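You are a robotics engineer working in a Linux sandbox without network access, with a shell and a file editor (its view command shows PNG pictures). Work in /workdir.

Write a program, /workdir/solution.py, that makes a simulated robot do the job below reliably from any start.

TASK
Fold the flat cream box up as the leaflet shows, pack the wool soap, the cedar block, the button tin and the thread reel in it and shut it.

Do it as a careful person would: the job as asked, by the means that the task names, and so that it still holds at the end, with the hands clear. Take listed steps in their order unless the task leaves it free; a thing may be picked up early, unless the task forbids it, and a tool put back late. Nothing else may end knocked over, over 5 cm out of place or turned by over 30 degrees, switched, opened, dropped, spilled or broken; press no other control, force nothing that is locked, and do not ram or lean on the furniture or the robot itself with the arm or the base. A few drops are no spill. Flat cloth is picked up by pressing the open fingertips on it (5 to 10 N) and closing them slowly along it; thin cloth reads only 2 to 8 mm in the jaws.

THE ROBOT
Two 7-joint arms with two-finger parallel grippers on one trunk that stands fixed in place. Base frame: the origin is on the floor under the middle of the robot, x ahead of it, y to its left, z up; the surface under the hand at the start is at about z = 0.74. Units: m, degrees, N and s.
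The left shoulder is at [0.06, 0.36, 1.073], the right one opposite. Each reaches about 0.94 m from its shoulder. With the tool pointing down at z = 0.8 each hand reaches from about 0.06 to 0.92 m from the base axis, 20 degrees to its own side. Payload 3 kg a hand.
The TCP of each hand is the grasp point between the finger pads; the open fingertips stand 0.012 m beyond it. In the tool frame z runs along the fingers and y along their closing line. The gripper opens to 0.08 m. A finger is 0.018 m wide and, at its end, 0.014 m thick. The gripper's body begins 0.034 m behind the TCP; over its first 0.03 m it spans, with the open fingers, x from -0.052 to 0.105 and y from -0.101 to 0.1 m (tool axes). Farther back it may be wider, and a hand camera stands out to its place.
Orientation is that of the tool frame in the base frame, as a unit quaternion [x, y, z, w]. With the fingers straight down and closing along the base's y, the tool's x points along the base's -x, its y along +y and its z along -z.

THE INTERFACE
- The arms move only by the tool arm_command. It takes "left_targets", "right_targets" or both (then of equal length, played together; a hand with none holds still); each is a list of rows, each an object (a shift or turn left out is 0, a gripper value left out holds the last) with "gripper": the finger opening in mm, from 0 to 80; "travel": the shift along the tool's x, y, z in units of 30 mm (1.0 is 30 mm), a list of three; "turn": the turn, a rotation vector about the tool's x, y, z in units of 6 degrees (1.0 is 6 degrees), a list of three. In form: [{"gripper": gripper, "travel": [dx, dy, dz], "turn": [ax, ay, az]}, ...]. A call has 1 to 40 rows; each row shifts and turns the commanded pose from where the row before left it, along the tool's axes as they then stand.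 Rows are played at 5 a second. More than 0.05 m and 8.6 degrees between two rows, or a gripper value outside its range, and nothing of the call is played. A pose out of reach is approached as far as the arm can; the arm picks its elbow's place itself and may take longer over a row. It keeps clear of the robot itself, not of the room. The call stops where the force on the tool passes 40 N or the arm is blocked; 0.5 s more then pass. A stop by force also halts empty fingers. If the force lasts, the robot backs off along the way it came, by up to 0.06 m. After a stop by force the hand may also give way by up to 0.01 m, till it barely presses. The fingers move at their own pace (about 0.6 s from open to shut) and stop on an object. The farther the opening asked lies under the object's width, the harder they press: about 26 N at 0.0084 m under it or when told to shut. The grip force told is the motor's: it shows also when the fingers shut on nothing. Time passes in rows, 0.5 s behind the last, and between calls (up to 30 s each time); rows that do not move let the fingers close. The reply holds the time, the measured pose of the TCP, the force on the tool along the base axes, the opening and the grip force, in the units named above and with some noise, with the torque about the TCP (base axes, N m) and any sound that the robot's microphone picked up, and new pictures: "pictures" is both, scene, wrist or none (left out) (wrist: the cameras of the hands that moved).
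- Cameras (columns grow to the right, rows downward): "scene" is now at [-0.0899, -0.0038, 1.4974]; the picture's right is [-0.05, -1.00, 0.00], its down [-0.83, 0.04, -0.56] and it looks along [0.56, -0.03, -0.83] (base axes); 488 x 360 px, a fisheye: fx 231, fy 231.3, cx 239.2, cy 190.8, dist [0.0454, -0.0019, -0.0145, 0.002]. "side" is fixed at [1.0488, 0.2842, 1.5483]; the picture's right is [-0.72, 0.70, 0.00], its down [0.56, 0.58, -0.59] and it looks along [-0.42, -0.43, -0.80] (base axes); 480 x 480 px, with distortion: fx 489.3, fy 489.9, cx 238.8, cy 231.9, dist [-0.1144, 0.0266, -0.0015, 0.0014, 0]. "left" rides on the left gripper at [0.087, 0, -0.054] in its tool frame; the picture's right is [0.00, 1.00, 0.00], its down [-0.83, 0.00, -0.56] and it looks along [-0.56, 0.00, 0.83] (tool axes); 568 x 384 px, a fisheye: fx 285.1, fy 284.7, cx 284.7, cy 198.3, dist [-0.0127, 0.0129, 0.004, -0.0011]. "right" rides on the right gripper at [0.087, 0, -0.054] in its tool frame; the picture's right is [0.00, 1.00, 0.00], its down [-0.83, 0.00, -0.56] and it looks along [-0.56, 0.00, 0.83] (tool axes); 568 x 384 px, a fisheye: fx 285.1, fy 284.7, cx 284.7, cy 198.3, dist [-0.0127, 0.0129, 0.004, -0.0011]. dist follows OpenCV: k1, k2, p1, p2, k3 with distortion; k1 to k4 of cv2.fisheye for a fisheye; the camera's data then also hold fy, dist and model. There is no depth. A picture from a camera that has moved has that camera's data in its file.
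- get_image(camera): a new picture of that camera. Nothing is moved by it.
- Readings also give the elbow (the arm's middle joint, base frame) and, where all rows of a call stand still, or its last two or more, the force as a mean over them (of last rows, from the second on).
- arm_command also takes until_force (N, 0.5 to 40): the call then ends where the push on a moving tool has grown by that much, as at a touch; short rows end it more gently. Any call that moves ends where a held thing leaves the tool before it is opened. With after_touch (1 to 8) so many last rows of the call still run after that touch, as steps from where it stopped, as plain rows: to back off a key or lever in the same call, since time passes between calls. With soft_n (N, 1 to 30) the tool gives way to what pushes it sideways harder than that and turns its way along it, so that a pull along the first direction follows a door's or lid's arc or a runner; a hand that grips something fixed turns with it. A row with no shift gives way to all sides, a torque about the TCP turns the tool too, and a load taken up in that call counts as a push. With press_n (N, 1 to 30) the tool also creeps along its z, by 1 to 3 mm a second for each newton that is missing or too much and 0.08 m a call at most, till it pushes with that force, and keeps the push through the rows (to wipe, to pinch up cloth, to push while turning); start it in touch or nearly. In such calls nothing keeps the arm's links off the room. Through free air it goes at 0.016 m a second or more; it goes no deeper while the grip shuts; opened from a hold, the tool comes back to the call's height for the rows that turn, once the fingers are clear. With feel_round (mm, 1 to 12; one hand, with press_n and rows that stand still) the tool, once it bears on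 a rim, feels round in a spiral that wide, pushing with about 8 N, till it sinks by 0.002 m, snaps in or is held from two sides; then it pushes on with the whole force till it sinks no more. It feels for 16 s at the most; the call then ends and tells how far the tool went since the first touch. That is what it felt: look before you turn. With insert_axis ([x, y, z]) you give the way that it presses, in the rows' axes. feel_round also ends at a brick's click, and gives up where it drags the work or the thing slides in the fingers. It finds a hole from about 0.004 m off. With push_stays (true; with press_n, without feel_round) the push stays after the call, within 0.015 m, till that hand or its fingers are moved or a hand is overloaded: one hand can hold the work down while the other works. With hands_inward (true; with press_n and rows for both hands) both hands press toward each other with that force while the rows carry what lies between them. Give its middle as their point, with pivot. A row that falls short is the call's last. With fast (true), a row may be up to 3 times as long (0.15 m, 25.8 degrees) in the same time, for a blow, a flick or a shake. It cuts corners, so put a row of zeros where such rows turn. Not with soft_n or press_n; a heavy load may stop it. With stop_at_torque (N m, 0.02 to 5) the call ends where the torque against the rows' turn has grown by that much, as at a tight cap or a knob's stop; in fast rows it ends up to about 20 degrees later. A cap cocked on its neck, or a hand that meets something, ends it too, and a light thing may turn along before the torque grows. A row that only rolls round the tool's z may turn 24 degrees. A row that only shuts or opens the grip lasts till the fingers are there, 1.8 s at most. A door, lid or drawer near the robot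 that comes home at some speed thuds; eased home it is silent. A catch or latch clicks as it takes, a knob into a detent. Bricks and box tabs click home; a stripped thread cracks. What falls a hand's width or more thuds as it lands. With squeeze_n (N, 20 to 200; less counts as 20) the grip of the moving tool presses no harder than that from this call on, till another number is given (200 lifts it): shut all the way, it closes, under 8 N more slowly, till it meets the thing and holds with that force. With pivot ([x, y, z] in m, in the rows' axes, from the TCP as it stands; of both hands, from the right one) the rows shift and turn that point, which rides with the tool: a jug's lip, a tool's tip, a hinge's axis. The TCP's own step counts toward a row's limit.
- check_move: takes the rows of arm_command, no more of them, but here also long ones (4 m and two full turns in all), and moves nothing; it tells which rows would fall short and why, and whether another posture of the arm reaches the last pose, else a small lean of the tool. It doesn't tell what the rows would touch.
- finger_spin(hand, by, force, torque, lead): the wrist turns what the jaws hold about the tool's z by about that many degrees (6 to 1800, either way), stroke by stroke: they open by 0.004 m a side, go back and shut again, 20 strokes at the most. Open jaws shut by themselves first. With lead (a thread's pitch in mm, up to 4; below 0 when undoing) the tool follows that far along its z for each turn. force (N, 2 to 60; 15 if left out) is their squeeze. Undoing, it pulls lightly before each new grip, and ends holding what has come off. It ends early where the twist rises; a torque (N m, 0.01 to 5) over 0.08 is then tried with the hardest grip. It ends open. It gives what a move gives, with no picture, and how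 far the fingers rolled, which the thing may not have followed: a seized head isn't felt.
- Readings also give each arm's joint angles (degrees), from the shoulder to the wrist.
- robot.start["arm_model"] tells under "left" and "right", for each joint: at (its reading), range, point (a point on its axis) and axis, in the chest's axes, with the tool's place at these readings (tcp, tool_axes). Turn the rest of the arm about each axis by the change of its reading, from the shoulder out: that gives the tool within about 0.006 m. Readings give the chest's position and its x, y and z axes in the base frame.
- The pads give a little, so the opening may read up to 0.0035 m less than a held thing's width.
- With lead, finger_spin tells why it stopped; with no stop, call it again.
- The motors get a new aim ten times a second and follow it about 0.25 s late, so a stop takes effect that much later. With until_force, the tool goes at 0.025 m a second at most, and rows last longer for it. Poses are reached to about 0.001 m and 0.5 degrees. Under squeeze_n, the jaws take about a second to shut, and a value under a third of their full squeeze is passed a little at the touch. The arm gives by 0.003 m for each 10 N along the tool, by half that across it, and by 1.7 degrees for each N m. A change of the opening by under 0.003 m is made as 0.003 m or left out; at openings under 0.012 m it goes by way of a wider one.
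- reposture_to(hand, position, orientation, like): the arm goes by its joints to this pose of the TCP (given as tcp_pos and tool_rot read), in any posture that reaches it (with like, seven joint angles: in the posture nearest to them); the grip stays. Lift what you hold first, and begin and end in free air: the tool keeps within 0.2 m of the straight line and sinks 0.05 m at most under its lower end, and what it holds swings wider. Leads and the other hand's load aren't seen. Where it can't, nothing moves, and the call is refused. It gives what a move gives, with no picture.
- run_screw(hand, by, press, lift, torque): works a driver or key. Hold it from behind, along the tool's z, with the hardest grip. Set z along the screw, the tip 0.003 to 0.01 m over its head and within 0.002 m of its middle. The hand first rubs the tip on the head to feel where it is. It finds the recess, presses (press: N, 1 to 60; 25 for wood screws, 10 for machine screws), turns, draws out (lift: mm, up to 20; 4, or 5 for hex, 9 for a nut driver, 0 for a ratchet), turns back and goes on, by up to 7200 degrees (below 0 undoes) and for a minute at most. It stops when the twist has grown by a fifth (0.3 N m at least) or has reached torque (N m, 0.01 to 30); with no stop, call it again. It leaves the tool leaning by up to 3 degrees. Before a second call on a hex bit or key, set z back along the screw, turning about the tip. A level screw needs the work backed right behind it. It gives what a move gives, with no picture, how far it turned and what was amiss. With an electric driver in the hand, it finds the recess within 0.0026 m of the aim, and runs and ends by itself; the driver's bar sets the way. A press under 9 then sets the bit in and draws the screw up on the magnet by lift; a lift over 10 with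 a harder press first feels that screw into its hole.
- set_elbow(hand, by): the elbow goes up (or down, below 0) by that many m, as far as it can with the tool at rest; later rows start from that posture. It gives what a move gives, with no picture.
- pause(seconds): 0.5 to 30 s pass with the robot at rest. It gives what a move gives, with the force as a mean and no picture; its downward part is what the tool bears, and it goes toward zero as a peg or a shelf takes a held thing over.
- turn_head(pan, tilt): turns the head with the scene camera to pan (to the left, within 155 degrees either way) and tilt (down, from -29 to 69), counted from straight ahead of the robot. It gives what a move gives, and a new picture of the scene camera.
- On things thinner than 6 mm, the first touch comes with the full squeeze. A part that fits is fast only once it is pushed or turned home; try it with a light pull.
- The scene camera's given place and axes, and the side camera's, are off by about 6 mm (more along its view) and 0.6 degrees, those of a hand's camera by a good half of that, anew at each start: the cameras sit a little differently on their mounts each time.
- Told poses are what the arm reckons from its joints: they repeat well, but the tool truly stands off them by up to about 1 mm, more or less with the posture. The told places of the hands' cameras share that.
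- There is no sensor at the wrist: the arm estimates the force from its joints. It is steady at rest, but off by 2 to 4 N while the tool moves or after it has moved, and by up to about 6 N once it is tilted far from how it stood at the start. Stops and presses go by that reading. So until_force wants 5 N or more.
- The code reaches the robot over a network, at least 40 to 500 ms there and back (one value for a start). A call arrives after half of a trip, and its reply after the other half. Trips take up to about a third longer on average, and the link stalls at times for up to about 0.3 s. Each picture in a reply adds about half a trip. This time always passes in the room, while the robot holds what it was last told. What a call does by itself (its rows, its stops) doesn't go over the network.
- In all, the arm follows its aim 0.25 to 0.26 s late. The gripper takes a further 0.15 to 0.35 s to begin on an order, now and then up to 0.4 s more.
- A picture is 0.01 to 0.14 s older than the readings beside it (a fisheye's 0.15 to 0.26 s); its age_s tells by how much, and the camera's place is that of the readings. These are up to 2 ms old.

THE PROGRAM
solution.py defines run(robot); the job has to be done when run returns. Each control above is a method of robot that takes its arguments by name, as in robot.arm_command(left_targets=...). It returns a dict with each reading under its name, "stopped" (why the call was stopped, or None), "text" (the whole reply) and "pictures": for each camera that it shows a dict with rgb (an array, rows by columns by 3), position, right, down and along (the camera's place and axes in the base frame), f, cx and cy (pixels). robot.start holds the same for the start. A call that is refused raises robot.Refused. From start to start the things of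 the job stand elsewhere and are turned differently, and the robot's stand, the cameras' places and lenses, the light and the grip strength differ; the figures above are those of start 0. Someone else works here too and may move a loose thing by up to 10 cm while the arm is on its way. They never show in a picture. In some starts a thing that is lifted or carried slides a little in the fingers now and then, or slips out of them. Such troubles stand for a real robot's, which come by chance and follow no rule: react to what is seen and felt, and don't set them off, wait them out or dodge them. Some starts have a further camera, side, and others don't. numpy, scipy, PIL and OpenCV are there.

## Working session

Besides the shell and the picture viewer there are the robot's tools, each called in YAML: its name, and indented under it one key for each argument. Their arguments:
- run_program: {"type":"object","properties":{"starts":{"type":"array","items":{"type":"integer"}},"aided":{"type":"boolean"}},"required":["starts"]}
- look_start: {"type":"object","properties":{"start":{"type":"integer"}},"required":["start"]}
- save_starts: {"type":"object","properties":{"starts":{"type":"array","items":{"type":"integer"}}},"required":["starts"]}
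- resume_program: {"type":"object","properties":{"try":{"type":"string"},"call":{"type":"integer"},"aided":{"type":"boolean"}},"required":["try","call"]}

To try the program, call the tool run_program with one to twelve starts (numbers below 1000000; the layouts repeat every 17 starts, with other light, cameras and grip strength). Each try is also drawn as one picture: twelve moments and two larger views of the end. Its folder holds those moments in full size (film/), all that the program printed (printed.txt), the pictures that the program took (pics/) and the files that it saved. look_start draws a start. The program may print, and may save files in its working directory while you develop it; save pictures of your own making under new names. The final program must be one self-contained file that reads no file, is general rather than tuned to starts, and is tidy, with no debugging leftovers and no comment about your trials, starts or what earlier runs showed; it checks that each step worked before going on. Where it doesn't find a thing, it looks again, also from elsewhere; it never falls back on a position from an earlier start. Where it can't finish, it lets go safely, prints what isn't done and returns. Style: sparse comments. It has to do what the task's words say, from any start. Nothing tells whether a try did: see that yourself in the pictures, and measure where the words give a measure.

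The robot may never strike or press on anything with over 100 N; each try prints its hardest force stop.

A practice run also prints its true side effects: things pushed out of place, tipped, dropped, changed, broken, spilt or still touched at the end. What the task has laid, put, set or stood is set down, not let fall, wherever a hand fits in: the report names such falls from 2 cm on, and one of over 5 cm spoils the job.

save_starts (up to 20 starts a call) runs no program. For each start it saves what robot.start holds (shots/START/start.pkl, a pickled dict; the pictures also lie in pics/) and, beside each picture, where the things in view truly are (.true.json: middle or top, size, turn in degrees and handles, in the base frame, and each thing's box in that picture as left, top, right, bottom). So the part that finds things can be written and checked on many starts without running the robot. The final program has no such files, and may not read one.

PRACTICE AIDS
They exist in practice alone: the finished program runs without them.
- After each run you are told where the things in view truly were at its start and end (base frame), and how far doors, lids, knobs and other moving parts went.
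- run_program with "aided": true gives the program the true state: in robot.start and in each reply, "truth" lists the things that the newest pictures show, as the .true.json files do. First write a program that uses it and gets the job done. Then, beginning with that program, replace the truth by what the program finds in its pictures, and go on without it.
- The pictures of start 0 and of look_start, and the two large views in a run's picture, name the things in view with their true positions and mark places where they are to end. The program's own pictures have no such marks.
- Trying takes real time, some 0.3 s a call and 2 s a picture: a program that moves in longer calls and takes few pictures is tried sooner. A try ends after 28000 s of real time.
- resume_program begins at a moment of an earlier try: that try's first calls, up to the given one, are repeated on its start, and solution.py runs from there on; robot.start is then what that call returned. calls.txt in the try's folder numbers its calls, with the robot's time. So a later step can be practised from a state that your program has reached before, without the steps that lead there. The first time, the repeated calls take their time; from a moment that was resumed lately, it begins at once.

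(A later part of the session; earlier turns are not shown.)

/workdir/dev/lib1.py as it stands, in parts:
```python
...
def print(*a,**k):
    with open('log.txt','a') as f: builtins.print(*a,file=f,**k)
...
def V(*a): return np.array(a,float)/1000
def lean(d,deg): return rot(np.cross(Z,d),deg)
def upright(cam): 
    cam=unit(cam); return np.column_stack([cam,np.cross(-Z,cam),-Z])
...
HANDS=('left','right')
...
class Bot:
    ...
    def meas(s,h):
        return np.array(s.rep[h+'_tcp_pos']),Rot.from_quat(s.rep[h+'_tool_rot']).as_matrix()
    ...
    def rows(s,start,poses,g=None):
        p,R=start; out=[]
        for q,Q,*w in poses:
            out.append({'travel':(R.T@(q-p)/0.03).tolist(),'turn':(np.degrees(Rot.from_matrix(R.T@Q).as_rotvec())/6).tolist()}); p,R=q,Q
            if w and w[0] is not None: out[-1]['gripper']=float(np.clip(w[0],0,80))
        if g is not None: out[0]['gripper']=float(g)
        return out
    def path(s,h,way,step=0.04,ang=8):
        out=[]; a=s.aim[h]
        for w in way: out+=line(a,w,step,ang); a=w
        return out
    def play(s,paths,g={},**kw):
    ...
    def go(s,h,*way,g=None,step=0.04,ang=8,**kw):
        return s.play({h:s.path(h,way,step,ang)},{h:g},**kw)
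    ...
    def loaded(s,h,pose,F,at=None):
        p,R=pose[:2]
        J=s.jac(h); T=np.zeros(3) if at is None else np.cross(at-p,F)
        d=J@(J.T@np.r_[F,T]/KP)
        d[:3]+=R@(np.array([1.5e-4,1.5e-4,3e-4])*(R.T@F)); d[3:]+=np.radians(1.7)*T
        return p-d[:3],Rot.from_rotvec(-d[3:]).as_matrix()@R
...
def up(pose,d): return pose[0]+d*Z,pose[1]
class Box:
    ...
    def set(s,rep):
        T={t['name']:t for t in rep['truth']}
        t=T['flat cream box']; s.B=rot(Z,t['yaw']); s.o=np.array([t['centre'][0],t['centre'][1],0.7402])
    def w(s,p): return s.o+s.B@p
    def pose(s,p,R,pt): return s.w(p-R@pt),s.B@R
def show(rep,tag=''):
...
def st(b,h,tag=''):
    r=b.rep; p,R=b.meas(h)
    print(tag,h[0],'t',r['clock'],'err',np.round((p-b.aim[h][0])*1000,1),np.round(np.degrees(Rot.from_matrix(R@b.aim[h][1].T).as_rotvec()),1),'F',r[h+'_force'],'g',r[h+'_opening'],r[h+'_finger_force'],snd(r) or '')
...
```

View /workdir/view/m.png

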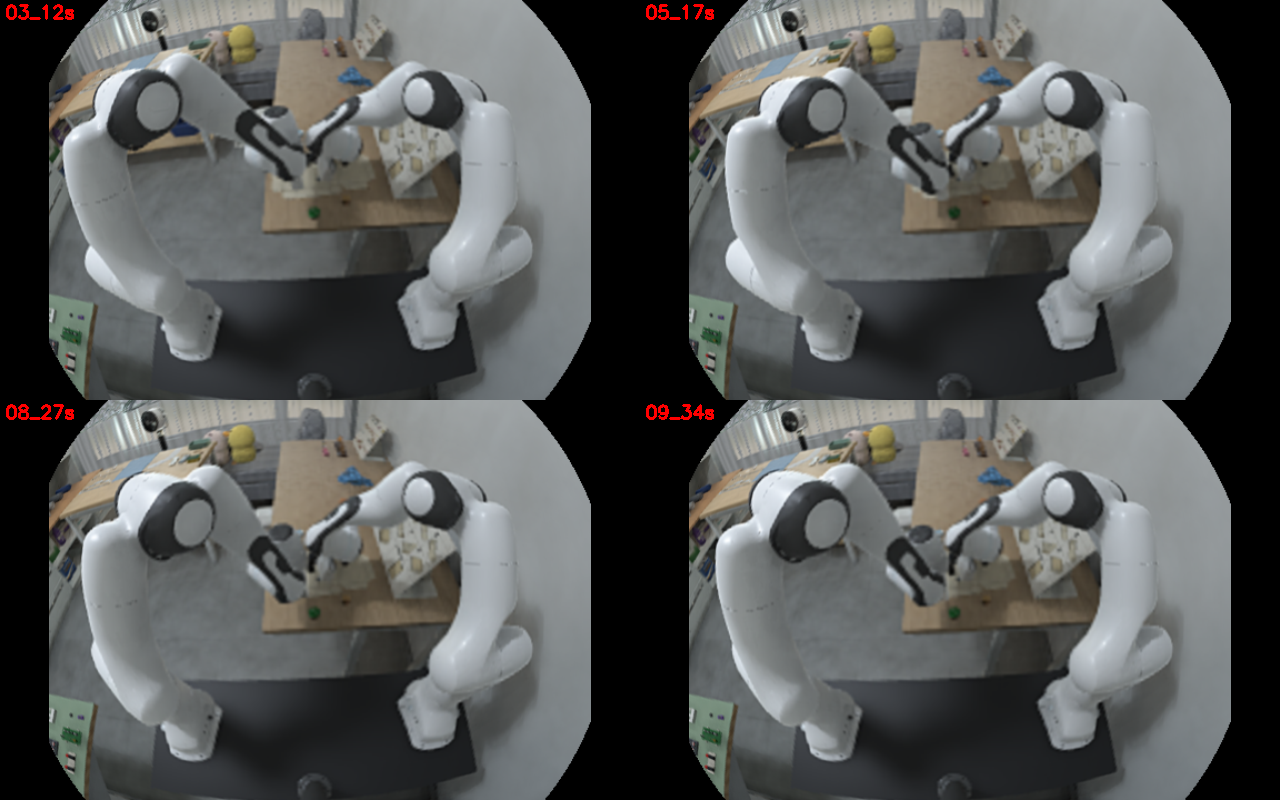

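```bash
cd /workdir/dev; cat > f4.py <<'E'
import re,itertools
def chk(b,paths):
    n=max(len(v) for v in paths.values())
    paths={h:v+[v[-1]]*(n-len(v)) for h,v in paths.items()}
    return b.r.check_move(**{h+'_targets':b.rows(b.aim[h],v) for h,v in paths.items()})['text']
def run(robot):
    b=Bot(robot); box=Box(robot.start)
    b.play({'left':b.path('left',[(V(560,250,900),upright(Y))]),'right':b.path('right',[(V(560,-250,900),upright(-Y))])})
    k=0
    for wall,W in itertools.product((1,-1),HANDS):
        H=HANDS[W=='left']; s=-1 if W=='left' else 1
        for xh,lw,lh in ((-40,0,0),(-80,0,0),(0,0,0),(-40,10,10),(-40,20,20),(-40,20,0),(-40,0,20)):
            RH=lean(-s*Y,lh)@upright(-s*Y); RW=lean(s*Y,lw)@upright(s*Y)
            PH=box.pose(V(xh*wall,-s*40,3),RH,V(0,0,12))
            res=[]
            for u in (80,30):
                PW=lambda y:box.pose(V(u*wall,s*y,0),RW,V(0,0,12))
                t=chk(b,{H:[up(PH,0.05),PH],W:[PW(250),PW(250),PW(-60)]})
                if k<1: print(t); k+=1
                m=re.findall(r'row (\d+): ([^;]*); short by ([\d.]+)',t)
                res.append([(r,w[-10:],round(float(d)*1000-60+40)) for r,w,d in m])
            print('wall',wall,W,xh,lw,lh,res)
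E
cat lib1.py f4.py > ../solution.py
```

```text
(no output)
```

run_program:
  starts: [0]
  aided: true

```text
start 0: the program ran to its end; ended at 10 s after 57 calls; force stops 0; side effects: none; picture: runs/018_start0/film.png
truly, at the start (base frame, m): flat cream box middle [0.593, -0.021, 0.741], turned -175.0 degrees; wool soap middle [0.826, 0.025, 0.749], turned -48.0 degrees; flat cream box inside top [0.593, -0.022, 0.743], turned -175.0 degrees; cedar block middle [0.783, -0.215, 0.749], turned -140.0 degrees; button tin middle [0.395, -0.03, 0.749], turned 49.0 degrees; thread reel middle [0.446, -0.148, 0.75], turned 32.0 degrees; flat cream box right lid wing middle [0.518, -0.198, 0.741], turned to 0.0 degrees (shut 90.0, open 0.0); flat cream box lid flap middle [0.615, -0.264, 0.741], turned to 0.0 degrees (shut 90.0, open 0.0); box leaflet middle [0.661, -0.431, 0.873], turned -180.0 degrees; flat cream box lid middle [0.608, -0.187, 0.741], turned to -0.0 degrees (shut 90.0, open 0.0); flat cream box right back ear middle [0.501, -0.115, 0.741], turned to 0.0 degrees (shut 90.0, open 0.0); flat cream box back wall middle [0.601, -0.107, 0.741], turned to -0.0 degrees (shut 90.0, open 0.0); flat cream box inner wall middle [0.581, 0.11, 0.741], turned to 0.0 degrees (shut 90.0, open 0.0); flat cream box left lid wing middle [0.7, -0.182, 0.741], turned to 0.0 degrees (shut 90.0, open 0.0); flat cream box right side middle [0.492, -0.03, 0.741], turned to 0.0 degrees (shut 90.0, open 0.0); flat cream box wall top middle [0.583, 0.088, 0.741], turned to -0.0 degrees (shut 90.0, open 0.0)
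truly, at the end (base frame, m): flat cream box middle [0.593, -0.021, 0.741], turned -175.0 degrees; wool soap middle [0.826, 0.025, 0.749], turned -48.0 degrees; flat cream box inside top [0.593, -0.022, 0.743], turned -175.0 degrees; cedar block middle [0.783, -0.215, 0.749], turned -140.0 degrees; button tin middle [0.395, -0.03, 0.749], turned 49.0 degrees; thread reel middle [0.446, -0.148, 0.75], turned 32.0 degrees; flat cream box lid flap middle [0.615, -0.264, 0.741], turned to 0.0 degrees (shut 90.0, open 0.0); flat cream box right lid wing middle [0.518, -0.198, 0.741], turned to 0.0 degrees (shut 90.0, open 0.0); flat cream box lid middle [0.608, -0.187, 0.741], turned to -0.0 degrees (shut 90.0, open 0.0); flat cream box inner wall middle [0.581, 0.11, 0.741], turned to 0.0 degrees (shut 90.0, open 0.0); box leaflet middle [0.661, -0.431, 0.873], turned -180.0 degrees; flat cream box right back ear middle [0.501, -0.115, 0.741], turned to 0.0 degrees (shut 90.0, open 0.0); flat cream box back wall middle [0.601, -0.107, 0.741], turned to -0.0 degrees (shut 90.0, open 0.0); flat cream box left lid wing middle [0.7, -0.182, 0.741], turned to 0.0 degrees (shut 90.0, open 0.0); flat cream box wall top middle [0.583, 0.088, 0.741], turned to -0.0 degrees (shut 90.0, open 0.0); flat cream box front wall middle [0.585, 0.065, 0.741], turned to -0.0 degrees (shut 90.0, open 0.0)
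truly, parts that move: flat cream box right lid wing turns from 90 (shut) to 0 (open) degrees: 0 at the start, 0 to 0 on the way, 0 at the end; flat cream box lid flap turns from 90 (shut) to 0 (open) degrees: 0 at the start, 0 to 0 on the way, 0 at the end; flat cream box lid turns from 90 (shut) to 0 (open) degrees: -0 at the start, -0 to -0 on the way, -0 at the end; flat cream box right back ear turns from 90 (shut) to 0 (open) degrees: 0 at the start, 0 to 0 on the way, 0 at the end; flat cream box back wall turns from 90 (shut) to 0 (open) degrees: -0 at the start, -0 to -0 on the way, -0 at the end; flat cream box inner wall turns from 90 (shut) to 0 (open) degrees: 0 at the start, 0 to 0 on the way, 0 at the end; flat cream box left lid wing turns from 90 (shut) to 0 (open) degrees: 0 at the start, 0 to 0 on the way, 0 at the end; flat cream box right side turns from 90 (shut) to 0 (open) degrees: 0 at the start, 0 to 0 on the way, 0 at the end
```

```bash
cd /workdir; cat $(ls -dt runs/*|head -1)/log.txt | cut -c1-400
```

```text
left hand would fall short: row 3 (row 3: the arm would meet the other arm; short by 0.151 m and 0.0 degrees; another posture of the arm reaches the last pose)
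wall 1 left -40 0 0 [[('3', ' other arm', 131)], [('3', ' other arm', 121)]]
wall 1 left -80 0 0 [[('3', ' other arm', 120)], [('3', ' other arm', 135)]]
wall 1 left 0 0 0 [[('3', ' other arm', 121)], [('3', ' other arm', 89)]]
wall 1 left -40 10 10 [[('3', ' other arm', 77)], [('3', ' other arm', 73)]]
wall 1 left -40 20 20 [[('3', ' other arm', 13)], [('3', ' other arm', 17)]]
wall 1 left -40 20 0 [[('3', ' other arm', 57)], [('3', ' other arm', 46)]]
wall 1 left -40 0 20 [[('3', ' other arm', 93)], [('3', ' other arm', 98)]]
wall 1 right -40 0 0 [[('3', ' other arm', 100)], [('3', ' other arm', 88)]]
wall 1 right -80 0 0 [[('3', ' other arm', 93)], [('3', ' other arm', 105)]]
wall 1 right 0 0 0 [[('3', ' other arm', 87)], [('3', ' other arm', 89)]]
wall 1 right -40 10 10 [[('3', ' other arm', 45)], [('3', ' other arm', 35)]]
wall 1 right -40 20 20 [[('3', ' other arm', -6)], [('3', ' other arm', -13)]]
wall 1 right -40 20 0 [[('3', ' other arm', 24)], [('3', ' other arm', 13)]]
wall 1 right -40 0 20 [[('3', ' other arm', 69)], [('3', ' other arm', 77)]]
wall -1 left -40 0 0 [[('3', ' other arm', 56)], [('3', ' other arm', 69)]]
wall -1 left -80 0 0 [[('3', ' other arm', 46)], [('3', ' other arm', 46)]]
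wall -1 left 0 0 0 [[('3', ' other arm', 58)], [('3', ' other arm', 91)]]
wall -1 left -40 10 10 [[('3', ' other arm', -9)], [('3', ' other arm', 2)]]
wall -1 left -40 20 20 [[], []]
wall -1 left -40 20 0 [[('3', ' other arm', -9)], [('3', ' other arm', 2)]]
wall -1 left -40 0 20 [[('3', ' other arm', 13)], [('3', ' other arm', 46)]]
wall -1 right -40 0 0 [[('3', ' other arm', 80)], [('3', ' other arm', 69)]]
wall -1 right -80 0 0 [[('3', ' other arm', 69)], [('3', ' other arm', 69)]]
wall -1 right 0 0 0 [[('3', ' other arm', 69)], [('3', ' other arm', 91)]]
wall -1 right -40 10 10 [[('3', ' other arm', 2)], [('3', ' other arm', 12)]]
wall -1 right -40 20 20 [[], []]
wall -1 right -40 20 0 [[('3', ' other arm', 13)], [('3', ' other arm', 10)]]
wall -1 right -40 0 20 [[('3', ' other arm', 2)], [('3', ' other arm', 13)]]
```

```bash
cd /workdir/dev; cat > f5.py <<'E'
def ang(rep,name):
    for t in rep.get('truth',[]):
        if t['name']=='flat cream box '+name: return t['now']
def hold(b,box,h,cam,x,y,tilt=20,N=22):
    R=lean(cam,tilt)@upright(cam)
    P=box.pose(V(x,y,3),R,V(8,0,12)); side=box.B@cam
    b.go(h,(P[0]+0.15*side+0.08*Z,P[1]),up(P,0.03),up(P,0.012),g=80)
    b.go(h,b.loaded(h,P,N*Z),step=0.005); st(b,h,'hold')
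    return P
def lift(b,box,h,side,hinge,out,L,name,mode,steps,Fr=11,al0=-3,beta=0,each=True,give=0.3):
    if mode=='side': R0=upright(-out); pt=V(8.5,0,12); g=0
    if mode=='pad': R0=upright(side); pt=V(0,40*np.sign(R0[:,1]@out),12); g=80
    if mode=='outer': R0=upright(side); pt=V(0,-12*np.sign(R0[:,1]@out),12); g=0
    def pose(u,z,al): return box.pose(hinge+out*u/1000+Z*z/1000,lean(out,al)@R0,pt)
    edge=lambda t:np.array([L*np.cos(t)+1.5*np.sin(t),1.5+L*np.sin(t)-1.5*np.cos(t)])
    def log(tag):
        p,R=b.meas(h); o=box.B@out; q=p+R@pt-box.w(hinge); q=np.round([q@o*1000,q[2]*1000],1)
        T=[t for t in b.rep['truth'] if t['name']=='flat cream box']; a=ang(b.rep,name)
        print(f"{name[:7]} {tag} t={b.rep['clock']} B{q} F={b.rep[h+'_force']} ang={a} over={edge(np.radians(a))[1]+3*np.cos(np.radians(a))-q[1]:.1f} du={q[0]-edge(np.radians(a))[0]:.1f}",T and (np.round((np.array(T[0]['centre'])-box.o)@o*1000),T[0]['yaw']))
    P=pose(L+4,0,al0); s=box.B@side
    b.go(h,(P[0]+0.15*s+0.08*Z,P[1]),up(P,0.04),up(P,0.012),g=g,pictures='wrist')
    t0=np.radians(ang(b.rep,name)); s0=edge(t0)[1]
    b.go(h,up(P,0.002),b.loaded(h,P,3*Z),step=0.005); log('down')
    def at(th,al,F,N=0):
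        t=np.radians(th); E=edge(t); d=out*np.cos(t)+Z*np.sin(t)
        return b.loaded(h,pose(E[0]-F*give*np.cos(t),E[1]-s0-F*give*np.sin(t),al),box.B@d*F+N*Z)
    b.go(h,at(np.degrees(t0),al0,Fr,3),step=0.003); log('push')
    way=[]
    for th in steps:
        way.append(at(th,np.interp(th,[0,10,45],[al0,al0,10]),np.interp(th,[0,30,60],[Fr,Fr,4])))
        if each: b.go(h,*way); log(th); way=[]
    if way: b.go(h,*way); log(th)
    r=b.go(h,pose(L+5,35,10),pose(L+5,70,0),pictures='wrist'); log('released')
    box.set(r)
    P=b.aim[h]; b.go(h,(P[0]+0.15*s,P[1]))
def run(robot):
    b=Bot(robot); box=Box(robot.start)
    b.play({'left':b.path('left',[(V(560,250,900),upright(Y))]),'right':b.path('right',[(V(560,-250,900),upright(-Y))])})
    P=hold(b,box,'left',-Y,20,-25)
    lift(b,box,'right',Y,V(-81.3,15,0),-X,38.2,'left side','outer',[4,8,12,16,20,25,30,35,40,50,60])
    lift(b,box,'right',Y,V(-81.3,15,0),-X,38.2,'left side','pad',[4,8,12,16,20,25,30,35,40,50,60],al0=3)
    show(robot.get_image(camera='side'))
E
cat lib1.py f5.py > ../solution.py
```

```text
(no output)
```

run_program:
  starts: [0]
  aided: true

```text
start 0: the program ran to its end; ended at 45 s after 36 calls; force stops 1, the hardest at 50 N; side effects: care box is still touched; picture: runs/019_start0/film.png
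truly, at the start (base frame, m): flat cream box middle [0.593, -0.021, 0.741], turned -175.0 degrees; wool soap middle [0.826, 0.025, 0.749], turned -48.0 degrees; flat cream box inside top [0.593, -0.022, 0.743], turned -175.0 degrees; cedar block middle [0.783, -0.215, 0.749], turned -140.0 degrees; button tin middle [0.395, -0.03, 0.749], turned 49.0 degrees; thread reel middle [0.446, -0.148, 0.75], turned 32.0 degrees; flat cream box right lid wing middle [0.518, -0.198, 0.741], turned to 0.0 degrees (shut 90.0, open 0.0); flat cream box lid flap middle [0.615, -0.264, 0.741], turned to 0.0 degrees (shut 90.0, open 0.0); box leaflet middle [0.661, -0.431, 0.873], turned -180.0 degrees; flat cream box lid middle [0.608, -0.187, 0.741], turned to -0.0 degrees (shut 90.0, open 0.0); flat cream box right back ear middle [0.501, -0.115, 0.741], turned to 0.0 degrees (shut 90.0, open 0.0); flat cream box back wall middle [0.601, -0.107, 0.741], turned to -0.0 degrees (shut 90.0, open 0.0); flat cream box inner wall middle [0.581, 0.11, 0.741], turned to 0.0 degrees (shut 90.0, open 0.0); flat cream box left lid wing middle [0.7, -0.182, 0.741], turned to 0.0 degrees (shut 90.0, open 0.0); flat cream box right side middle [0.492, -0.03, 0.741], turned to 0.0 degrees (shut 90.0, open 0.0); flat cream box wall top middle [0.583, 0.088, 0.741], turned to -0.0 degrees (shut 90.0, open 0.0)
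truly, at the end (base frame, m): flat cream box middle [0.575, -0.018, 0.741], turned -176.0 degrees; wool soap middle [0.826, 0.025, 0.749], turned -48.0 degrees; flat cream box inside top [0.575, -0.02, 0.743], turned -176.0 degrees; cedar block middle [0.783, -0.215, 0.749], turned -140.0 degrees; button tin middle [0.395, -0.03, 0.749], turned 49.0 degrees; thread reel middle [0.446, -0.148, 0.75], turned 32.0 degrees; flat cream box front wall middle [0.568, 0.068, 0.742], turned to 0.0 degrees (shut 90.0, open 0.0); flat cream box left lid wing middle [0.678, -0.18, 0.742], turned to 0.0 degrees (shut 90.0, open 0.0); flat cream box wall top middle [0.567, 0.091, 0.742], turned to -0.0 degrees (shut 90.0, open 0.0); flat cream box left side middle [0.674, -0.011, 0.75], turned to 24.0 degrees (shut 90.0, open 0.0); flat cream box right side middle [0.474, -0.025, 0.742], turned to 0.1 degrees (shut 90.0, open 0.0); flat cream box back wall middle [0.581, -0.104, 0.741], turned to 0.0 degrees (shut 90.0, open 0.0); flat cream box left back ear middle [0.68, -0.096, 0.749], turned to 0.0 degrees (shut 90.0, open 0.0); flat cream box inner wall middle [0.565, 0.113, 0.742], turned to -0.0 degrees (shut 90.0, open 0.0); flat cream box left front ear middle [0.667, 0.077, 0.749], turned to 0.0 degrees (shut 90.0, open 0.0); flat cream box right front ear middle [0.468, 0.062, 0.742], turned to 0.0 degrees (shut 90.0, open 0.0)
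truly, parts that move: flat cream box right lid wing turns from 90 (shut) to 0 (open) degrees: 0 at the start, 0 to 0 on the way, 0 at the end; flat cream box lid flap turns from 90 (shut) to 0 (open) degrees: 0 at the start, 0 to 0 on the way, 0 at the end; flat cream box lid turns from 90 (shut) to 0 (open) degrees: -0 at the start, -0 to -0 on the way, -0 at the end; flat cream box right back ear turns from 90 (shut) to 0 (open) degrees: 0 at the start, 0 to 0.1 on the way, 0.1 at the end; flat cream box back wall turns from 90 (shut) to 0 (open) degrees: -0 at the start, -0 to -0 on the way, 0 at the end; flat cream box inner wall turns from 90 (shut) to 0 (open) degrees: 0 at the start, 0 to 0 on the way, -0 at the end; flat cream box left lid wing turns from 90 (shut) to 0 (open) degrees: 0 at the start, 0 to 0 on the way, 0 at the end; flat cream box right side turns from 90 (shut) to 0 (open) degrees: 0 at the start, 0 to 0.1 on the way, 0.1 at the end
```

```bash
cd /workdir; cat $(ls -dt runs/*|head -1)/log.txt | cut -c1-250
```

```text
hold l t 6.8 err [ 1.1 -0.2  8.9] [-0.1 -0.3  0. ] F [-5.6, 2.4, 18.6] g 0.0794 0.0 
left si down t=12.2 B[41.6  0. ] F=[-0.5, -0.1, 4.1] ang=-0.0 over=3.0 du=3.4 (np.float64(0.0), -175.0)
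left si push t=13.6 B[36.9  0.1] F=[13.6, 0.2, 2.6] ang=0.0 over=2.9 du=-1.3 (np.float64(-3.0), -176.0)
left si 4 t=14.5 B[36.7  2.5] F=[13.0, 0.1, 0.3] ang=3.4 over=2.8 du=-1.5 (np.float64(-3.0), -176.0)
left si 8 t=15.3 B[36.4  4.9] F=[13.2, -0.1, 0.2] ang=6.9 over=2.7 du=-1.7 (np.float64(-3.0), -176.0)
left si 12 t=16.2 B[35.4  6.3] F=[13.9, -0.8, -0.3] ang=9.3 over=2.9 du=-2.5 (np.float64(-3.0), -176.0)
left si 16 t=17.0 B[35.   8.8] F=[12.7, -0.8, -0.6] ang=13.1 over=2.8 du=-2.5 (np.float64(-3.0), -176.0)
left si 20 t=17.9 B[34.9 10.3] F=[11.9, -1.4, -0.9] ang=15.3 over=2.7 du=-2.3 (np.float64(-3.0), -176.0)
left si 25 t=18.7 B[33.6 13.4] F=[13.2, -0.1, 1.4] ang=20.2 over=2.7 du=-2.8 (np.float64(-3.0), -176.0)
left si 30 t=19.5 B[32.5 16.3] F=[12.1, 0.3, 0.4] ang=24.7 over=2.5 du=-2.8 (np.float64(-3.0), -176.0)
left si 35 t=20.3 B[31.  19.8] F=[10.3, -1.0, 2.0] ang=30.4 over=2.3 du=-2.7 (np.float64(-3.0), -176.0)
left si 40 t=21.1 B[29.4 22.9] F=[10.0, -0.8, 2.3] ang=35.4 over=2.0 du=-2.6 (np.float64(-3.0), -176.0)
left si 50 t=22.0 B[26.  27.6] F=[6.7, -1.4, 2.1] ang=44.3 over=1.7 du=-2.4 (np.float64(-3.0), -176.0)
left si 60 t=22.8 B[21.  32.2] F=[6.4, -1.9, 1.0] ang=54.1 over=1.1 du=-2.6 (np.float64(-3.0), -176.0)
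left si released t=24.2 B[43.1 70.1] F=[-0.7, 1.3, 1.9] ang=23.1 over=-52.2 du=7.4 (np.float64(-3.0), -176.0)
STOP stopped in row 7 (right hand): the force on the tool passed its limit at 50 N (the readings are from after the stop) (hand on the other arm); the comm []
left si down t=30.9 B[46.2  6.5] F=[2.0, -11.8, 14.0] ang=23.1 over=11.4 du=10.5 (np.float64(2.0), -175.0)
left si push t=32.9 B[36.9  0.9] F=[14.0, -10.3, 9.8] ang=22.4 over=16.5 du=1.0 (np.float64(1.0), -175.0)
left si 4 t=33.7 B[37.6  0.5] F=[-2.8, -18.2, 29.1] ang=22.1 over=16.8 du=1.6 (np.float64(1.0), -176.0)
left si 8 t=34.5 B[37.5  0.5] F=[0.1, -16.0, 22.9] ang=22.1 over=16.8 du=1.5 (np.float64(1.0), -176.0)
left si 12 t=35.3 B[37.3  0.5] F=[1.8, -14.9, 19.2] ang=22.1 over=16.8 du=1.3 (np.float64(1.0), -176.0)
left si 16 t=36.2 B[37.   0.5] F=[3.2, -14.5, 15.7] ang=22.3 over=16.9 du=1.1 (np.float64(1.0), -176.0)
left si 20 t=37.0 B[36.8  1. ] F=[7.0, -11.6, 9.1] ang=22.4 over=16.4 du=0.9 (np.float64(1.0), -176.0)
left si 25 t=37.9 B[36.2  1.3] F=[10.7, -10.6, 3.7] ang=22.4 over=16.1 du=0.3 (np.float64(-0.0), -176.0)
left si 30 t=38.7 B[33.9  1.7] F=[8.0, -10.4, 1.2] ang=22.4 over=15.7 du=-2.0 (np.float64(-2.0), -176.0)
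left si 35 t=39.5 B[30.  2.] F=[4.2, -10.5, -0.9] ang=22.5 over=15.5 du=-5.9 (np.float64(-5.0), -176.0)
left si 40 t=40.3 B[28.1  3.1] F=[3.6, -9.0, -4.5] ang=22.6 over=14.5 du=-7.7 (np.float64(-7.0), -175.0)
left si 50 t=41.1 B[24.7  8.1] F=[3.1, -10.2, -3.4] ang=22.6 over=9.5 du=-11.1 (np.float64(-11.0), -175.0)
left si 60 t=42.0 B[21.3 15.6] F=[5.5, -9.1, -0.7] ang=27.8 over=5.0 du=-13.2 (np.float64(-14.0), -175.0)
left si released t=43.3 B[43.2 70.9] F=[1.2, -1.2, 1.2] ang=24.0 over=-52.5 du=7.7 (np.float64(-16.0), -176.0)
 | box=[0.575, -0.018, 0.741] -176.0 t0, Lside=24.0
```

```bash
cd /workdir/dev; cat > f5.py <<'E'
def ang(rep,name):
    for t in rep.get('truth',[]):
        if t['name']=='flat cream box '+name: return t['now']
def hold(b,box,h,cam,x,y,tilt=20,N=22):
    R=lean(cam,tilt)@upright(cam)
    P=box.pose(V(x,y,3),R,V(8,0,12)); side=box.B@cam
    b.go(h,(P[0]+0.15*side+0.08*Z,P[1]),up(P,0.03),up(P,0.012),g=80)
    b.go(h,b.loaded(h,P,N*Z),step=0.005); st(b,h,'hold')
    return P
def lift(b,box,h,side,hinge,out,L,name,Fr=11,al0=-3,give=0.3):
    R0=upright(side); pt=V(0,-12*np.sign(R0[:,1]@out),12); g=0
    def pose(u,z,al): return box.pose(hinge+out*u/1000+Z*z/1000,lean(out,al)@R0,pt)
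    edge=lambda t,r=L:np.array([r*np.cos(t)+1.5*np.sin(t),1.5+r*np.sin(t)-1.5*np.cos(t)])
    def log(tag):
        p,R=b.meas(h); o=box.B@out; q=p+R@pt-box.w(hinge); q=np.round([q@o*1000,q[2]*1000],1)
        T=[t for t in b.rep['truth'] if t['name']=='flat cream box']; a=ang(b.rep,name)
        print(f"{name[:7]} {tag} t={b.rep['clock']} B{q} F={b.rep[h+'_force']} ang={a}",T and (np.round((np.array(T[0]['centre'])-box.o)@o*1000),T[0]['yaw']))
    P=pose(L+4,0,al0); s=box.B@side
    b.go(h,(P[0]+0.15*s+0.08*Z,P[1]),up(P,0.04),up(P,0.012),g=g,pictures='wrist')
    b.go(h,up(P,0.002),b.loaded(h,P,3*Z),step=0.005); log('down')
    def at(th,al,F,N=0):
        t=np.radians(th); E=edge(t); d=out*np.cos(t)+Z*np.sin(t)
        return b.loaded(h,pose(E[0]-F*give*np.cos(t),E[1]-F*give*np.sin(t),al),box.B@d*F+N*Z)
    b.go(h,at(0,al0,Fr,3),step=0.003); log('push')
    b.go(h,*[at(th,np.interp(th,[0,10,45],[al0,al0,10]),np.interp(th,[0,30,60],[Fr,Fr,4])) for th in range(6,61,6)]); log(60)
    b.go(h,pose(L+5,35,10)); log('rel')
    b.rep=b.r.pause(seconds=5); log('wait')
    box.set(b.rep)
    arc=lambda th,r=27:pose(*edge(np.radians(th),r),np.interp(th,[20,60,100],[10,10,0]))
    b.go(h,pose(L+5,5,10),pose(L-5,5,10),*[arc(th,np.interp(th,[20,60],[32,27])) for th in range(20,61,10)]); log(60)
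    for top,w in ((90,0),(90,5),(120,0),(150,0),(150,5),(175,0),(175,5)):
        b.go(h,*[arc(th) for th in np.linspace(60,top,8)]); log(top)
        if w: b.rep=b.r.pause(seconds=w); log('held')
        b.go(h,*[arc(th) for th in np.linspace(top,40,6)]); log('   rest')
    for w in (2,5,20): b.rep=b.r.pause(seconds=w); log('wait')
def run(robot):
    b=Bot(robot); box=Box(robot.start)
    b.play({'left':b.path('left',[(V(560,250,900),upright(Y))]),'right':b.path('right',[(V(560,-250,900),upright(-Y))])})
    P=hold(b,box,'left',-Y,25,-40)
    lift(b,box,'right',Y,V(-81.3,35,0),-X,38.2,'left side')
    show(robot.get_image(camera='side'))
E
cat lib1.py f5.py > ../solution.py
```

```text
(no output)
```

run_program:
  starts: [0]
  aided: true

```text
start 0: the program ran to its end; ended at 99 s after 31 calls; force stops 0; side effects: care box is still touched; picture: runs/020_start0/film.png
truly, at the start (base frame, m): flat cream box middle [0.593, -0.021, 0.741], turned -175.0 degrees; wool soap middle [0.826, 0.025, 0.749], turned -48.0 degrees; flat cream box inside top [0.593, -0.022, 0.743], turned -175.0 degrees; cedar block middle [0.783, -0.215, 0.749], turned -140.0 degrees; button tin middle [0.395, -0.03, 0.749], turned 49.0 degrees; thread reel middle [0.446, -0.148, 0.75], turned 32.0 degrees; flat cream box right lid wing middle [0.518, -0.198, 0.741], turned to 0.0 degrees (shut 90.0, open 0.0); flat cream box lid flap middle [0.615, -0.264, 0.741], turned to 0.0 degrees (shut 90.0, open 0.0); box leaflet middle [0.661, -0.431, 0.873], turned -180.0 degrees; flat cream box lid middle [0.608, -0.187, 0.741], turned to -0.0 degrees (shut 90.0, open 0.0); flat cream box right back ear middle [0.501, -0.115, 0.741], turned to 0.0 degrees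 (shut 90.0, open 0.0); flat cream box back wall middle [0.601, -0.107, 0.741], turned to -0.0 degrees (shut 90.0, open 0.0); flat cream box inner wall middle [0.581, 0.11, 0.741], turned to 0.0 degrees (shut 90.0, open 0.0); flat cream box left lid wing middle [0.7, -0.182, 0.741], turned to 0.0 degrees (shut 90.0, open 0.0); flat cream box right side middle [0.492, -0.03, 0.741], turned to 0.0 degrees (shut 90.0, open 0.0); flat cream box wall top middle [0.583, 0.088, 0.741], turned to -0.0 degrees (shut 90.0, open 0.0)
truly, at the end (base frame, m): flat cream box middle [0.592, -0.022, 0.741], turned -176.0 degrees; wool soap middle [0.826, 0.025, 0.749], turned -48.0 degrees; flat cream box inside top [0.592, -0.024, 0.743], turned -176.0 degrees; cedar block middle [0.783, -0.215, 0.749], turned -140.0 degrees; button tin middle [0.395, -0.03, 0.749], turned 49.0 degrees; thread reel middle [0.446, -0.148, 0.75], turned 32.0 degrees; flat cream box left side middle [0.672, -0.016, 0.761], turned to 92.9 degrees (shut 90.0, open 0.0); flat cream box left back ear middle [0.692, -0.096, 0.761], turned to -37.9 degrees (shut 90.0, open 0.0); flat cream box front wall middle [0.585, 0.064, 0.742], turned to 0.0 degrees (shut 90.0, open 0.0); flat cream box wall top middle [0.584, 0.087, 0.742], turned to -0.0 degrees (shut 90.0, open 0.0); flat cream box right side middle [0.491, -0.03, 0.742], turned to 0.0 degrees (shut 90.0, open 0.0); flat cream box right front ear middle [0.485, 0.058, 0.742], turned to 0.0 degrees (shut 90.0, open 0.0); flat cream box inner wall middle [0.582, 0.109, 0.742], turned to -0.0 degrees (shut 90.0, open 0.0); flat cream box left front ear middle [0.681, 0.067, 0.762], turned to -37.9 degrees (shut 90.0, open 0.0); flat cream box back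 wall middle [0.598, -0.108, 0.741], turned to 0.0 degrees (shut 90.0, open 0.0); flat cream box left lid wing middle [0.695, -0.185, 0.742], turned to 0.0 degrees (shut 90.0, open 0.0)
truly, parts that move: flat cream box right lid wing turns from 90 (shut) to 0 (open) degrees: 0 at the start, 0 to 0 on the way, 0 at the end; flat cream box lid flap turns from 90 (shut) to 0 (open) degrees: 0 at the start, 0 to 0 on the way, -0 at the end; flat cream box lid turns from 90 (shut) to 0 (open) degrees: -0 at the start, -0 to -0 on the way, -0 at the end; flat cream box right back ear turns from 90 (shut) to 0 (open) degrees: 0 at the start, 0 to 0 on the way, 0 at the end; flat cream box back wall turns from 90 (shut) to 0 (open) degrees: -0 at the start, -0 to -0 on the way, 0 at the end; flat cream box inner wall turns from 90 (shut) to 0 (open) degrees: 0 at the start, 0 to 0 on the way, -0 at the end; flat cream box left lid wing turns from 90 (shut) to 0 (open) degrees: 0 at the start, 0 to 0 on the way, 0 at the end; flat cream box right side turns from 90 (shut) to 0 (open) degrees: 0 at the start, 0 to 0 on the way, 0 at the end
```

```bash
cd /workdir; cat $(ls -dt runs/*|head -1)/log.txt | cut -c1-250
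```

```text
hold l t 7.0 err [1.4 0.2 8.8] [-0.3 -0.3  0. ] F [-3.8, 2.0, 17.1] g 0.0798 0.1 
left si down t=11.5 B[41.8  0. ] F=[0.2, 1.3, 4.7] ang=0.0 (np.float64(0.0), -175.0)
left si push t=12.9 B[37.4  0.3] F=[16.4, -0.3, 2.2] ang=0.0 (np.float64(-2.0), -176.0)
left si 60 t=15.5 B[20.7 32.7] F=[6.9, -1.8, 2.1] ang=55.2 (np.float64(-2.0), -176.0)
left si rel t=16.3 B[42.5 35.4] F=[-0.8, -1.2, 2.3] ang=23.8 (np.float64(-2.0), -176.0)
left si wait t=21.9 B[43.2 35.7] F=[-0.7, -1.4, 1.4] ang=23.8 (np.float64(-2.0), -176.0)
left si 60 t=24.0 B[16.4 27.2] F=[6.1, 2.8, 4.7] ang=65.9 (np.float64(0.0), -176.0)
left si 90 t=26.2 B[ 3.  30.3] F=[5.2, 2.8, 3.3] ang=90.3 (np.float64(0.0), -176.0)
left si    rest t=28.0 B[21.4 18.3] F=[2.5, 0.5, 1.4] ang=56.9 (np.float64(0.0), -176.0)
left si 90 t=30.2 B[ 2.5 27.5] F=[5.0, 1.3, -1.4] ang=91.1 (np.float64(0.0), -176.0)
left si held t=35.9 B[ 2.5 27.6] F=[4.8, 1.0, -1.0] ang=91.2 (np.float64(0.0), -176.0)
left si    rest t=37.7 B[21.2 18.1] F=[-2.1, -0.1, 1.5] ang=57.6 (np.float64(0.0), -176.0)
left si 120 t=39.9 B[-10.   26.4] F=[5.8, 0.8, -0.4] ang=117.3 (np.float64(0.0), -176.0)
left si    rest t=41.8 B[20.8 17.6] F=[-1.4, -0.6, 1.2] ang=59.2 (np.float64(0.0), -176.0)
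left si 150 t=44.4 B[-18.7  21.5] F=[10.5, 1.7, 6.9] ang=137.0 (np.float64(0.0), -176.0)
left si    rest t=46.3 B[20.9 18.5] F=[-0.2, 0.3, -0.8] ang=70.3 (np.float64(0.0), -176.0)
left si 150 t=48.5 B[-19.   21.3] F=[8.2, 1.7, 5.2] ang=137.3 (np.float64(0.0), -176.0)
left si held t=54.1 B[-19.8  20.5] F=[6.6, 1.2, 4.9] ang=139.7 (np.float64(0.0), -176.0)
left si    rest t=55.9 B[21.7 18.2] F=[1.0, 0.3, 1.7] ang=81.8 (np.float64(0.0), -176.0)
left si 175 t=58.1 B[-20.9  18. ] F=[8.9, -0.9, 19.9] ang=142.9 (np.float64(0.0), -176.0)
left si    rest t=60.2 B[20.4 18.1] F=[-0.2, -0.2, 2.4] ang=83.2 (np.float64(0.0), -176.0)
left si 175 t=62.4 B[-21.9  17.2] F=[7.4, 0.4, 19.5] ang=145.1 (np.float64(0.0), -176.0)
left si held t=68.0 B[-24.7  12.3] F=[3.9, 0.7, 12.4] ang=158.5 (np.float64(0.0), -176.0)
left si    rest t=70.1 B[20.5 17.7] F=[-0.4, 2.3, 2.7] ang=92.9 (np.float64(0.0), -176.0)
left si wait t=72.7 B[20.6 17.9] F=[-0.3, 2.4, 2.7] ang=92.9 (np.float64(0.0), -176.0)
left si wait t=78.3 B[20.6 18. ] F=[-0.3, 2.4, 2.6] ang=92.9 (np.float64(0.0), -176.0)
left si wait t=98.9 B[20.6 17.9] F=[-0.2, 2.3, 2.6] ang=92.9 (np.float64(1.0), -176.0)
 | box=[0.592, -0.022, 0.741] -176.0 t0, Lbe=-37.9, Lfe=-37.9, Lside=92.9
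```

```bash
cd /workdir; python3 - <<'E'
import cv2,glob,numpy as np
r=sorted(glob.glob('runs/020*'))[0]
f=cv2.imread(r+'/film.png'); print(f.shape)
s=cv2.imread(sorted(glob.glob(r+'/pics/*side.png'))[-1])
cv2.imwrite('view/m.png',cv2.resize(s[130:400,130:420],None,fx=3,fy=3,interpolation=cv2.INTER_CUBIC))
E
ls runs/020_start0/film runs/020_start0/pics
```

```text
(1000, 1280, 3)
runs/020_start0/film:
00_0s.png
01_5s.png
02_11s.png
03_28s.png
04_36s.png
05_42s.png
06_48s.png
07_54s.png
08_60s.png
09_78s.png
10_99s.png
11_99s.png

runs/020_start0/pics:
000_left.json
000_left.png
000_right.json
000_right.png
000_scene.json
000_scene.png
000_side.json
000_side.png
005_right.json
005_right.png
043_side.json
043_side.png
```

View /workdir/view/m.png

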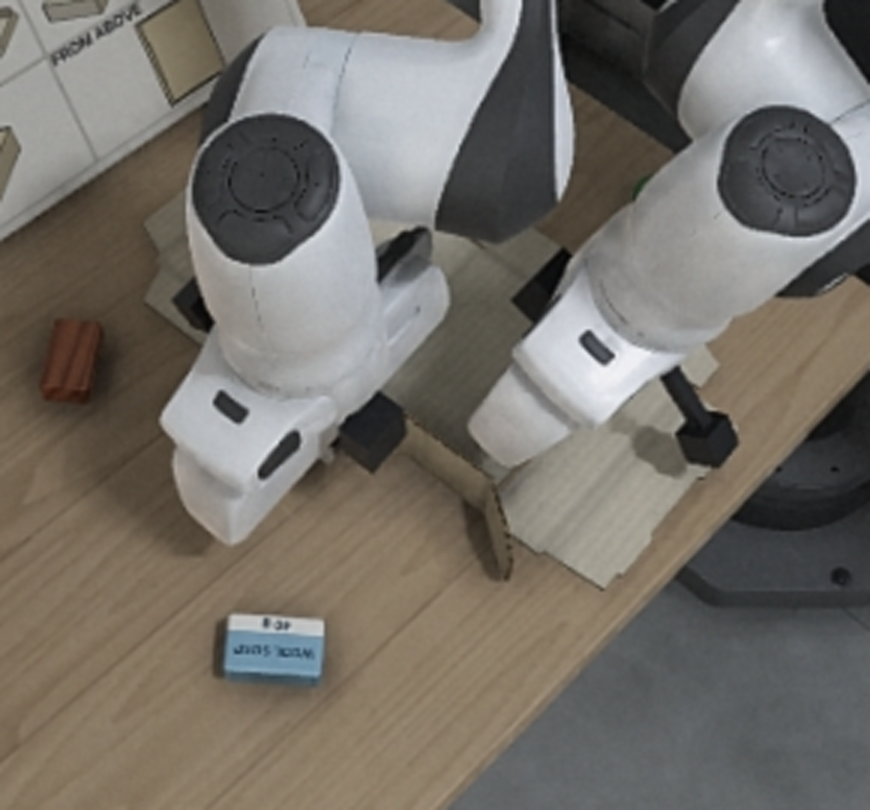

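```bash
cd /workdir/dev; cat > f5.py <<'E'
def ang(rep,name):
    for t in rep.get('truth',[]):
        if t['name']=='flat cream box '+name: return t['now']
def hold(b,box,h,cam,x,y,tilt=20,N=24):
    R=lean(cam,tilt)@upright(cam)
    P=box.pose(V(x,y,3),R,V(8,0,12)); side=box.B@cam
    b.go(h,(P[0]+0.15*side+0.08*Z,P[1]),up(P,0.06),up(P,0.012),g=80)
    b.go(h,b.loaded(h,P,N*Z),step=0.005); st(b,h,'hold')
    return P
def lift(b,box,h,side,hinge,out,L,name,tops,Fr=11,al0=-3,give=0.3):
    R0=upright(side); pt=V(0,-12*np.sign(R0[:,1]@out),12); g=0
    def pose(u,z,al): return box.pose(hinge+out*u/1000+Z*z/1000,lean(out,al)@R0,pt)
    edge=lambda t,r=L:np.array([r*np.cos(t)+1.5*np.sin(t),1.5+r*np.sin(t)-1.5*np.cos(t)])
    def log(tag):
        p,R=b.meas(h); o=box.B@out; q=p+R@pt-box.w(hinge); q=np.round([q@o*1000,q[2]*1000],1)
        show(b.rep,f"{tag} t={b.rep['clock']} B{q} F={b.rep[h+'_force']}")
    P=pose(L+4,0,al0); s=box.B@side
    b.go(h,(P[0]+0.1*s+0.08*Z,P[1]),up(P,0.04),up(P,0.012),g=g,pictures='wrist')
    b.go(h,up(P,0.002),b.loaded(h,P,3*Z),step=0.005); log('down')
    def at(th,al,F,N=0):
        t=np.radians(th); E=edge(t); d=out*np.cos(t)+Z*np.sin(t)
        return b.loaded(h,pose(E[0]-F*give*np.cos(t),E[1]-F*give*np.sin(t),al),box.B@d*F+N*Z)
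    b.go(h,at(0,al0,Fr,3),step=0.003); log('push')
    b.go(h,*[at(th,np.interp(th,[0,10,45],[al0,al0,10]),np.interp(th,[0,30,60],[Fr,Fr,4])) for th in range(6,61,6)]); log(60)
    b.go(h,pose(L+5,35,10),pictures='wrist'); log('rel')
    box.set(b.rep)
    arc=lambda th,r=0.72*L:pose(*edge(np.radians(th),r),np.interp(th,[20,60,100],[10,10,0]))
    for top,w in tops:
        b.go(h,pose(L+5,35,10),pose(L+5,5,10),pose(L-5,5,10),*[arc(th,np.interp(th,[20,60],[L-6,0.72*L])) for th in np.linspace(20,top,int(top/12))]); log(top)
        if w: b.rep=b.r.pause(seconds=w); log('held')
        b.go(h,*[arc(th) for th in np.linspace(top,60,5)],pose(L+8,35,10),pictures='wrist'); log('   rest')
    b.go(h,pose(L+8,70,0)); box.set(b.rep)
    P=b.aim[h]; b.go(h,(P[0]+0.1*s,P[1]))
def run(robot):
    b=Bot(robot); box=Box(robot.start)
    b.play({'left':b.path('left',[(V(560,250,900),upright(Y))]),'right':b.path('right',[(V(560,-250,900),upright(-Y))])})
    P=hold(b,box,'left',-Y,-25,-40)
    lift(b,box,'right',Y,V(81.3,45,0),X,38.2,'right side',((90,0),(105,0),(120,0),(120,4),(135,0),(135,4),(150,0),(150,4)))
    b.go('left',up(P,0.004),up(P,0.08))
    P=hold(b,box,'left',-Y,10,125)
    lift(b,box,'right',Y,V(-76.8,185,0),-X,30.2,'left lid wing',((90,0),(90,4),(120,0),(150,0),(150,4),(180,0),(180,4)))
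    show(robot.get_image(camera='side'))
E
cat lib1.py f5.py > ../solution.py
```

```text
(no output)
```

run_program:
  starts: [0]
  aided: true

```text
start 0: the program ran to its end; ended at 144 s after 57 calls; force stops 0; side effects: care box lid is still touched; picture: runs/021_start0/film.png
truly, at the start (base frame, m): flat cream box middle [0.593, -0.021, 0.741], turned -175.0 degrees; wool soap middle [0.826, 0.025, 0.749], turned -48.0 degrees; flat cream box inside top [0.593, -0.022, 0.743], turned -175.0 degrees; cedar block middle [0.783, -0.215, 0.749], turned -140.0 degrees; button tin middle [0.395, -0.03, 0.749], turned 49.0 degrees; thread reel middle [0.446, -0.148, 0.75], turned 32.0 degrees; flat cream box right lid wing middle [0.518, -0.198, 0.741], turned to 0.0 degrees (shut 90.0, open 0.0); flat cream box lid flap middle [0.615, -0.264, 0.741], turned to 0.0 degrees (shut 90.0, open 0.0); box leaflet middle [0.661, -0.431, 0.873], turned -180.0 degrees; flat cream box lid middle [0.608, -0.187, 0.741], turned to -0.0 degrees (shut 90.0, open 0.0); flat cream box right back ear middle [0.501, -0.115, 0.741], turned to 0.0 degrees (shut 90.0, open 0.0); flat cream box back wall middle [0.601, -0.107, 0.741], turned to -0.0 degrees (shut 90.0, open 0.0); flat cream box inner wall middle [0.581, 0.11, 0.741], turned to 0.0 degrees (shut 90.0, open 0.0); flat cream box left lid wing middle [0.7, -0.182, 0.741], turned to 0.0 degrees (shut 90.0, open 0.0); flat cream box right side middle [0.492, -0.03, 0.741], turned to 0.0 degrees (shut 90.0, open 0.0); flat cream box wall top middle [0.583, 0.088, 0.741], turned to -0.0 degrees (shut 90.0, open 0.0)
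truly, at the end (base frame, m): flat cream box middle [0.597, -0.023, 0.742], turned -174.0 degrees; wool soap middle [0.826, 0.025, 0.749], turned -48.0 degrees; flat cream box inside top [0.597, -0.024, 0.743], turned -174.0 degrees; cedar block middle [0.783, -0.215, 0.749], turned -140.0 degrees; button tin middle [0.395, -0.03, 0.749], turned 49.0 degrees; thread reel middle [0.446, -0.148, 0.75], turned 32.0 degrees; flat cream box lid middle [0.614, -0.189, 0.741], turned to 0.1 degrees (shut 90.0, open 0.0); flat cream box back wall middle [0.606, -0.108, 0.741], turned to -0.0 degrees (shut 90.0, open 0.0); flat cream box right back ear middle [0.521, -0.116, 0.761], turned to -3.7 degrees (shut 90.0, open 0.0); flat cream box right lid wing middle [0.523, -0.201, 0.742], turned to 0.1 degrees (shut 90.0, open 0.0); flat cream box left lid wing middle [0.688, -0.184, 0.756], turned to 99.9 degrees (shut 90.0, open 0.0); flat cream box lid flap middle [0.621, -0.265, 0.742], turned to 0.0 degrees (shut 90.0, open 0.0); flat cream box left back ear middle [0.706, -0.098, 0.742], turned to 0.0 degrees (shut 90.0, open 0.0); flat cream box right side middle [0.514, -0.031, 0.761], turned to 83.7 degrees (shut 90.0, open 0.0); box leaflet middle [0.661, -0.431, 0.873], turned -180.0 degrees; flat cream box left side middle [0.698, -0.013, 0.742], turned to 0.0 degrees (shut 90.0, open 0.0)
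truly, parts that move: flat cream box right lid wing turns from 90 (shut) to 0 (open) degrees: 0 at the start, 0 to 0.1 on the way, 0.1 at the end; flat cream box lid flap turns from 90 (shut) to 0 (open) degrees: 0 at the start, 0 to 0 on the way, 0 at the end; flat cream box lid turns from 90 (shut) to 0 (open) degrees: -0 at the start, -0 to 0.1 on the way, 0.1 at the end; flat cream box right back ear turns from 90 (shut) to 0 (open) degrees: 0 at the start, -16.6 to 0 on the way, -3.7 at the end; flat cream box back wall turns from 90 (shut) to 0 (open) degrees: -0 at the start, -0 to -0 on the way, -0 at the end; flat cream box inner wall turns from 90 (shut) to 0 (open) degrees: 0 at the start, 0 to 0 on the way, -0 at the end; flat cream box left lid wing turns from 90 (shut) to 0 (open) degrees: 0 at the start, 0 to 169.7 on the way, 99.9 at the end; flat cream box right side turns from 90 (shut) to 0 (open) degrees: 0 at the start, 0 to 141.8 on the way, 83.7 at the end
```

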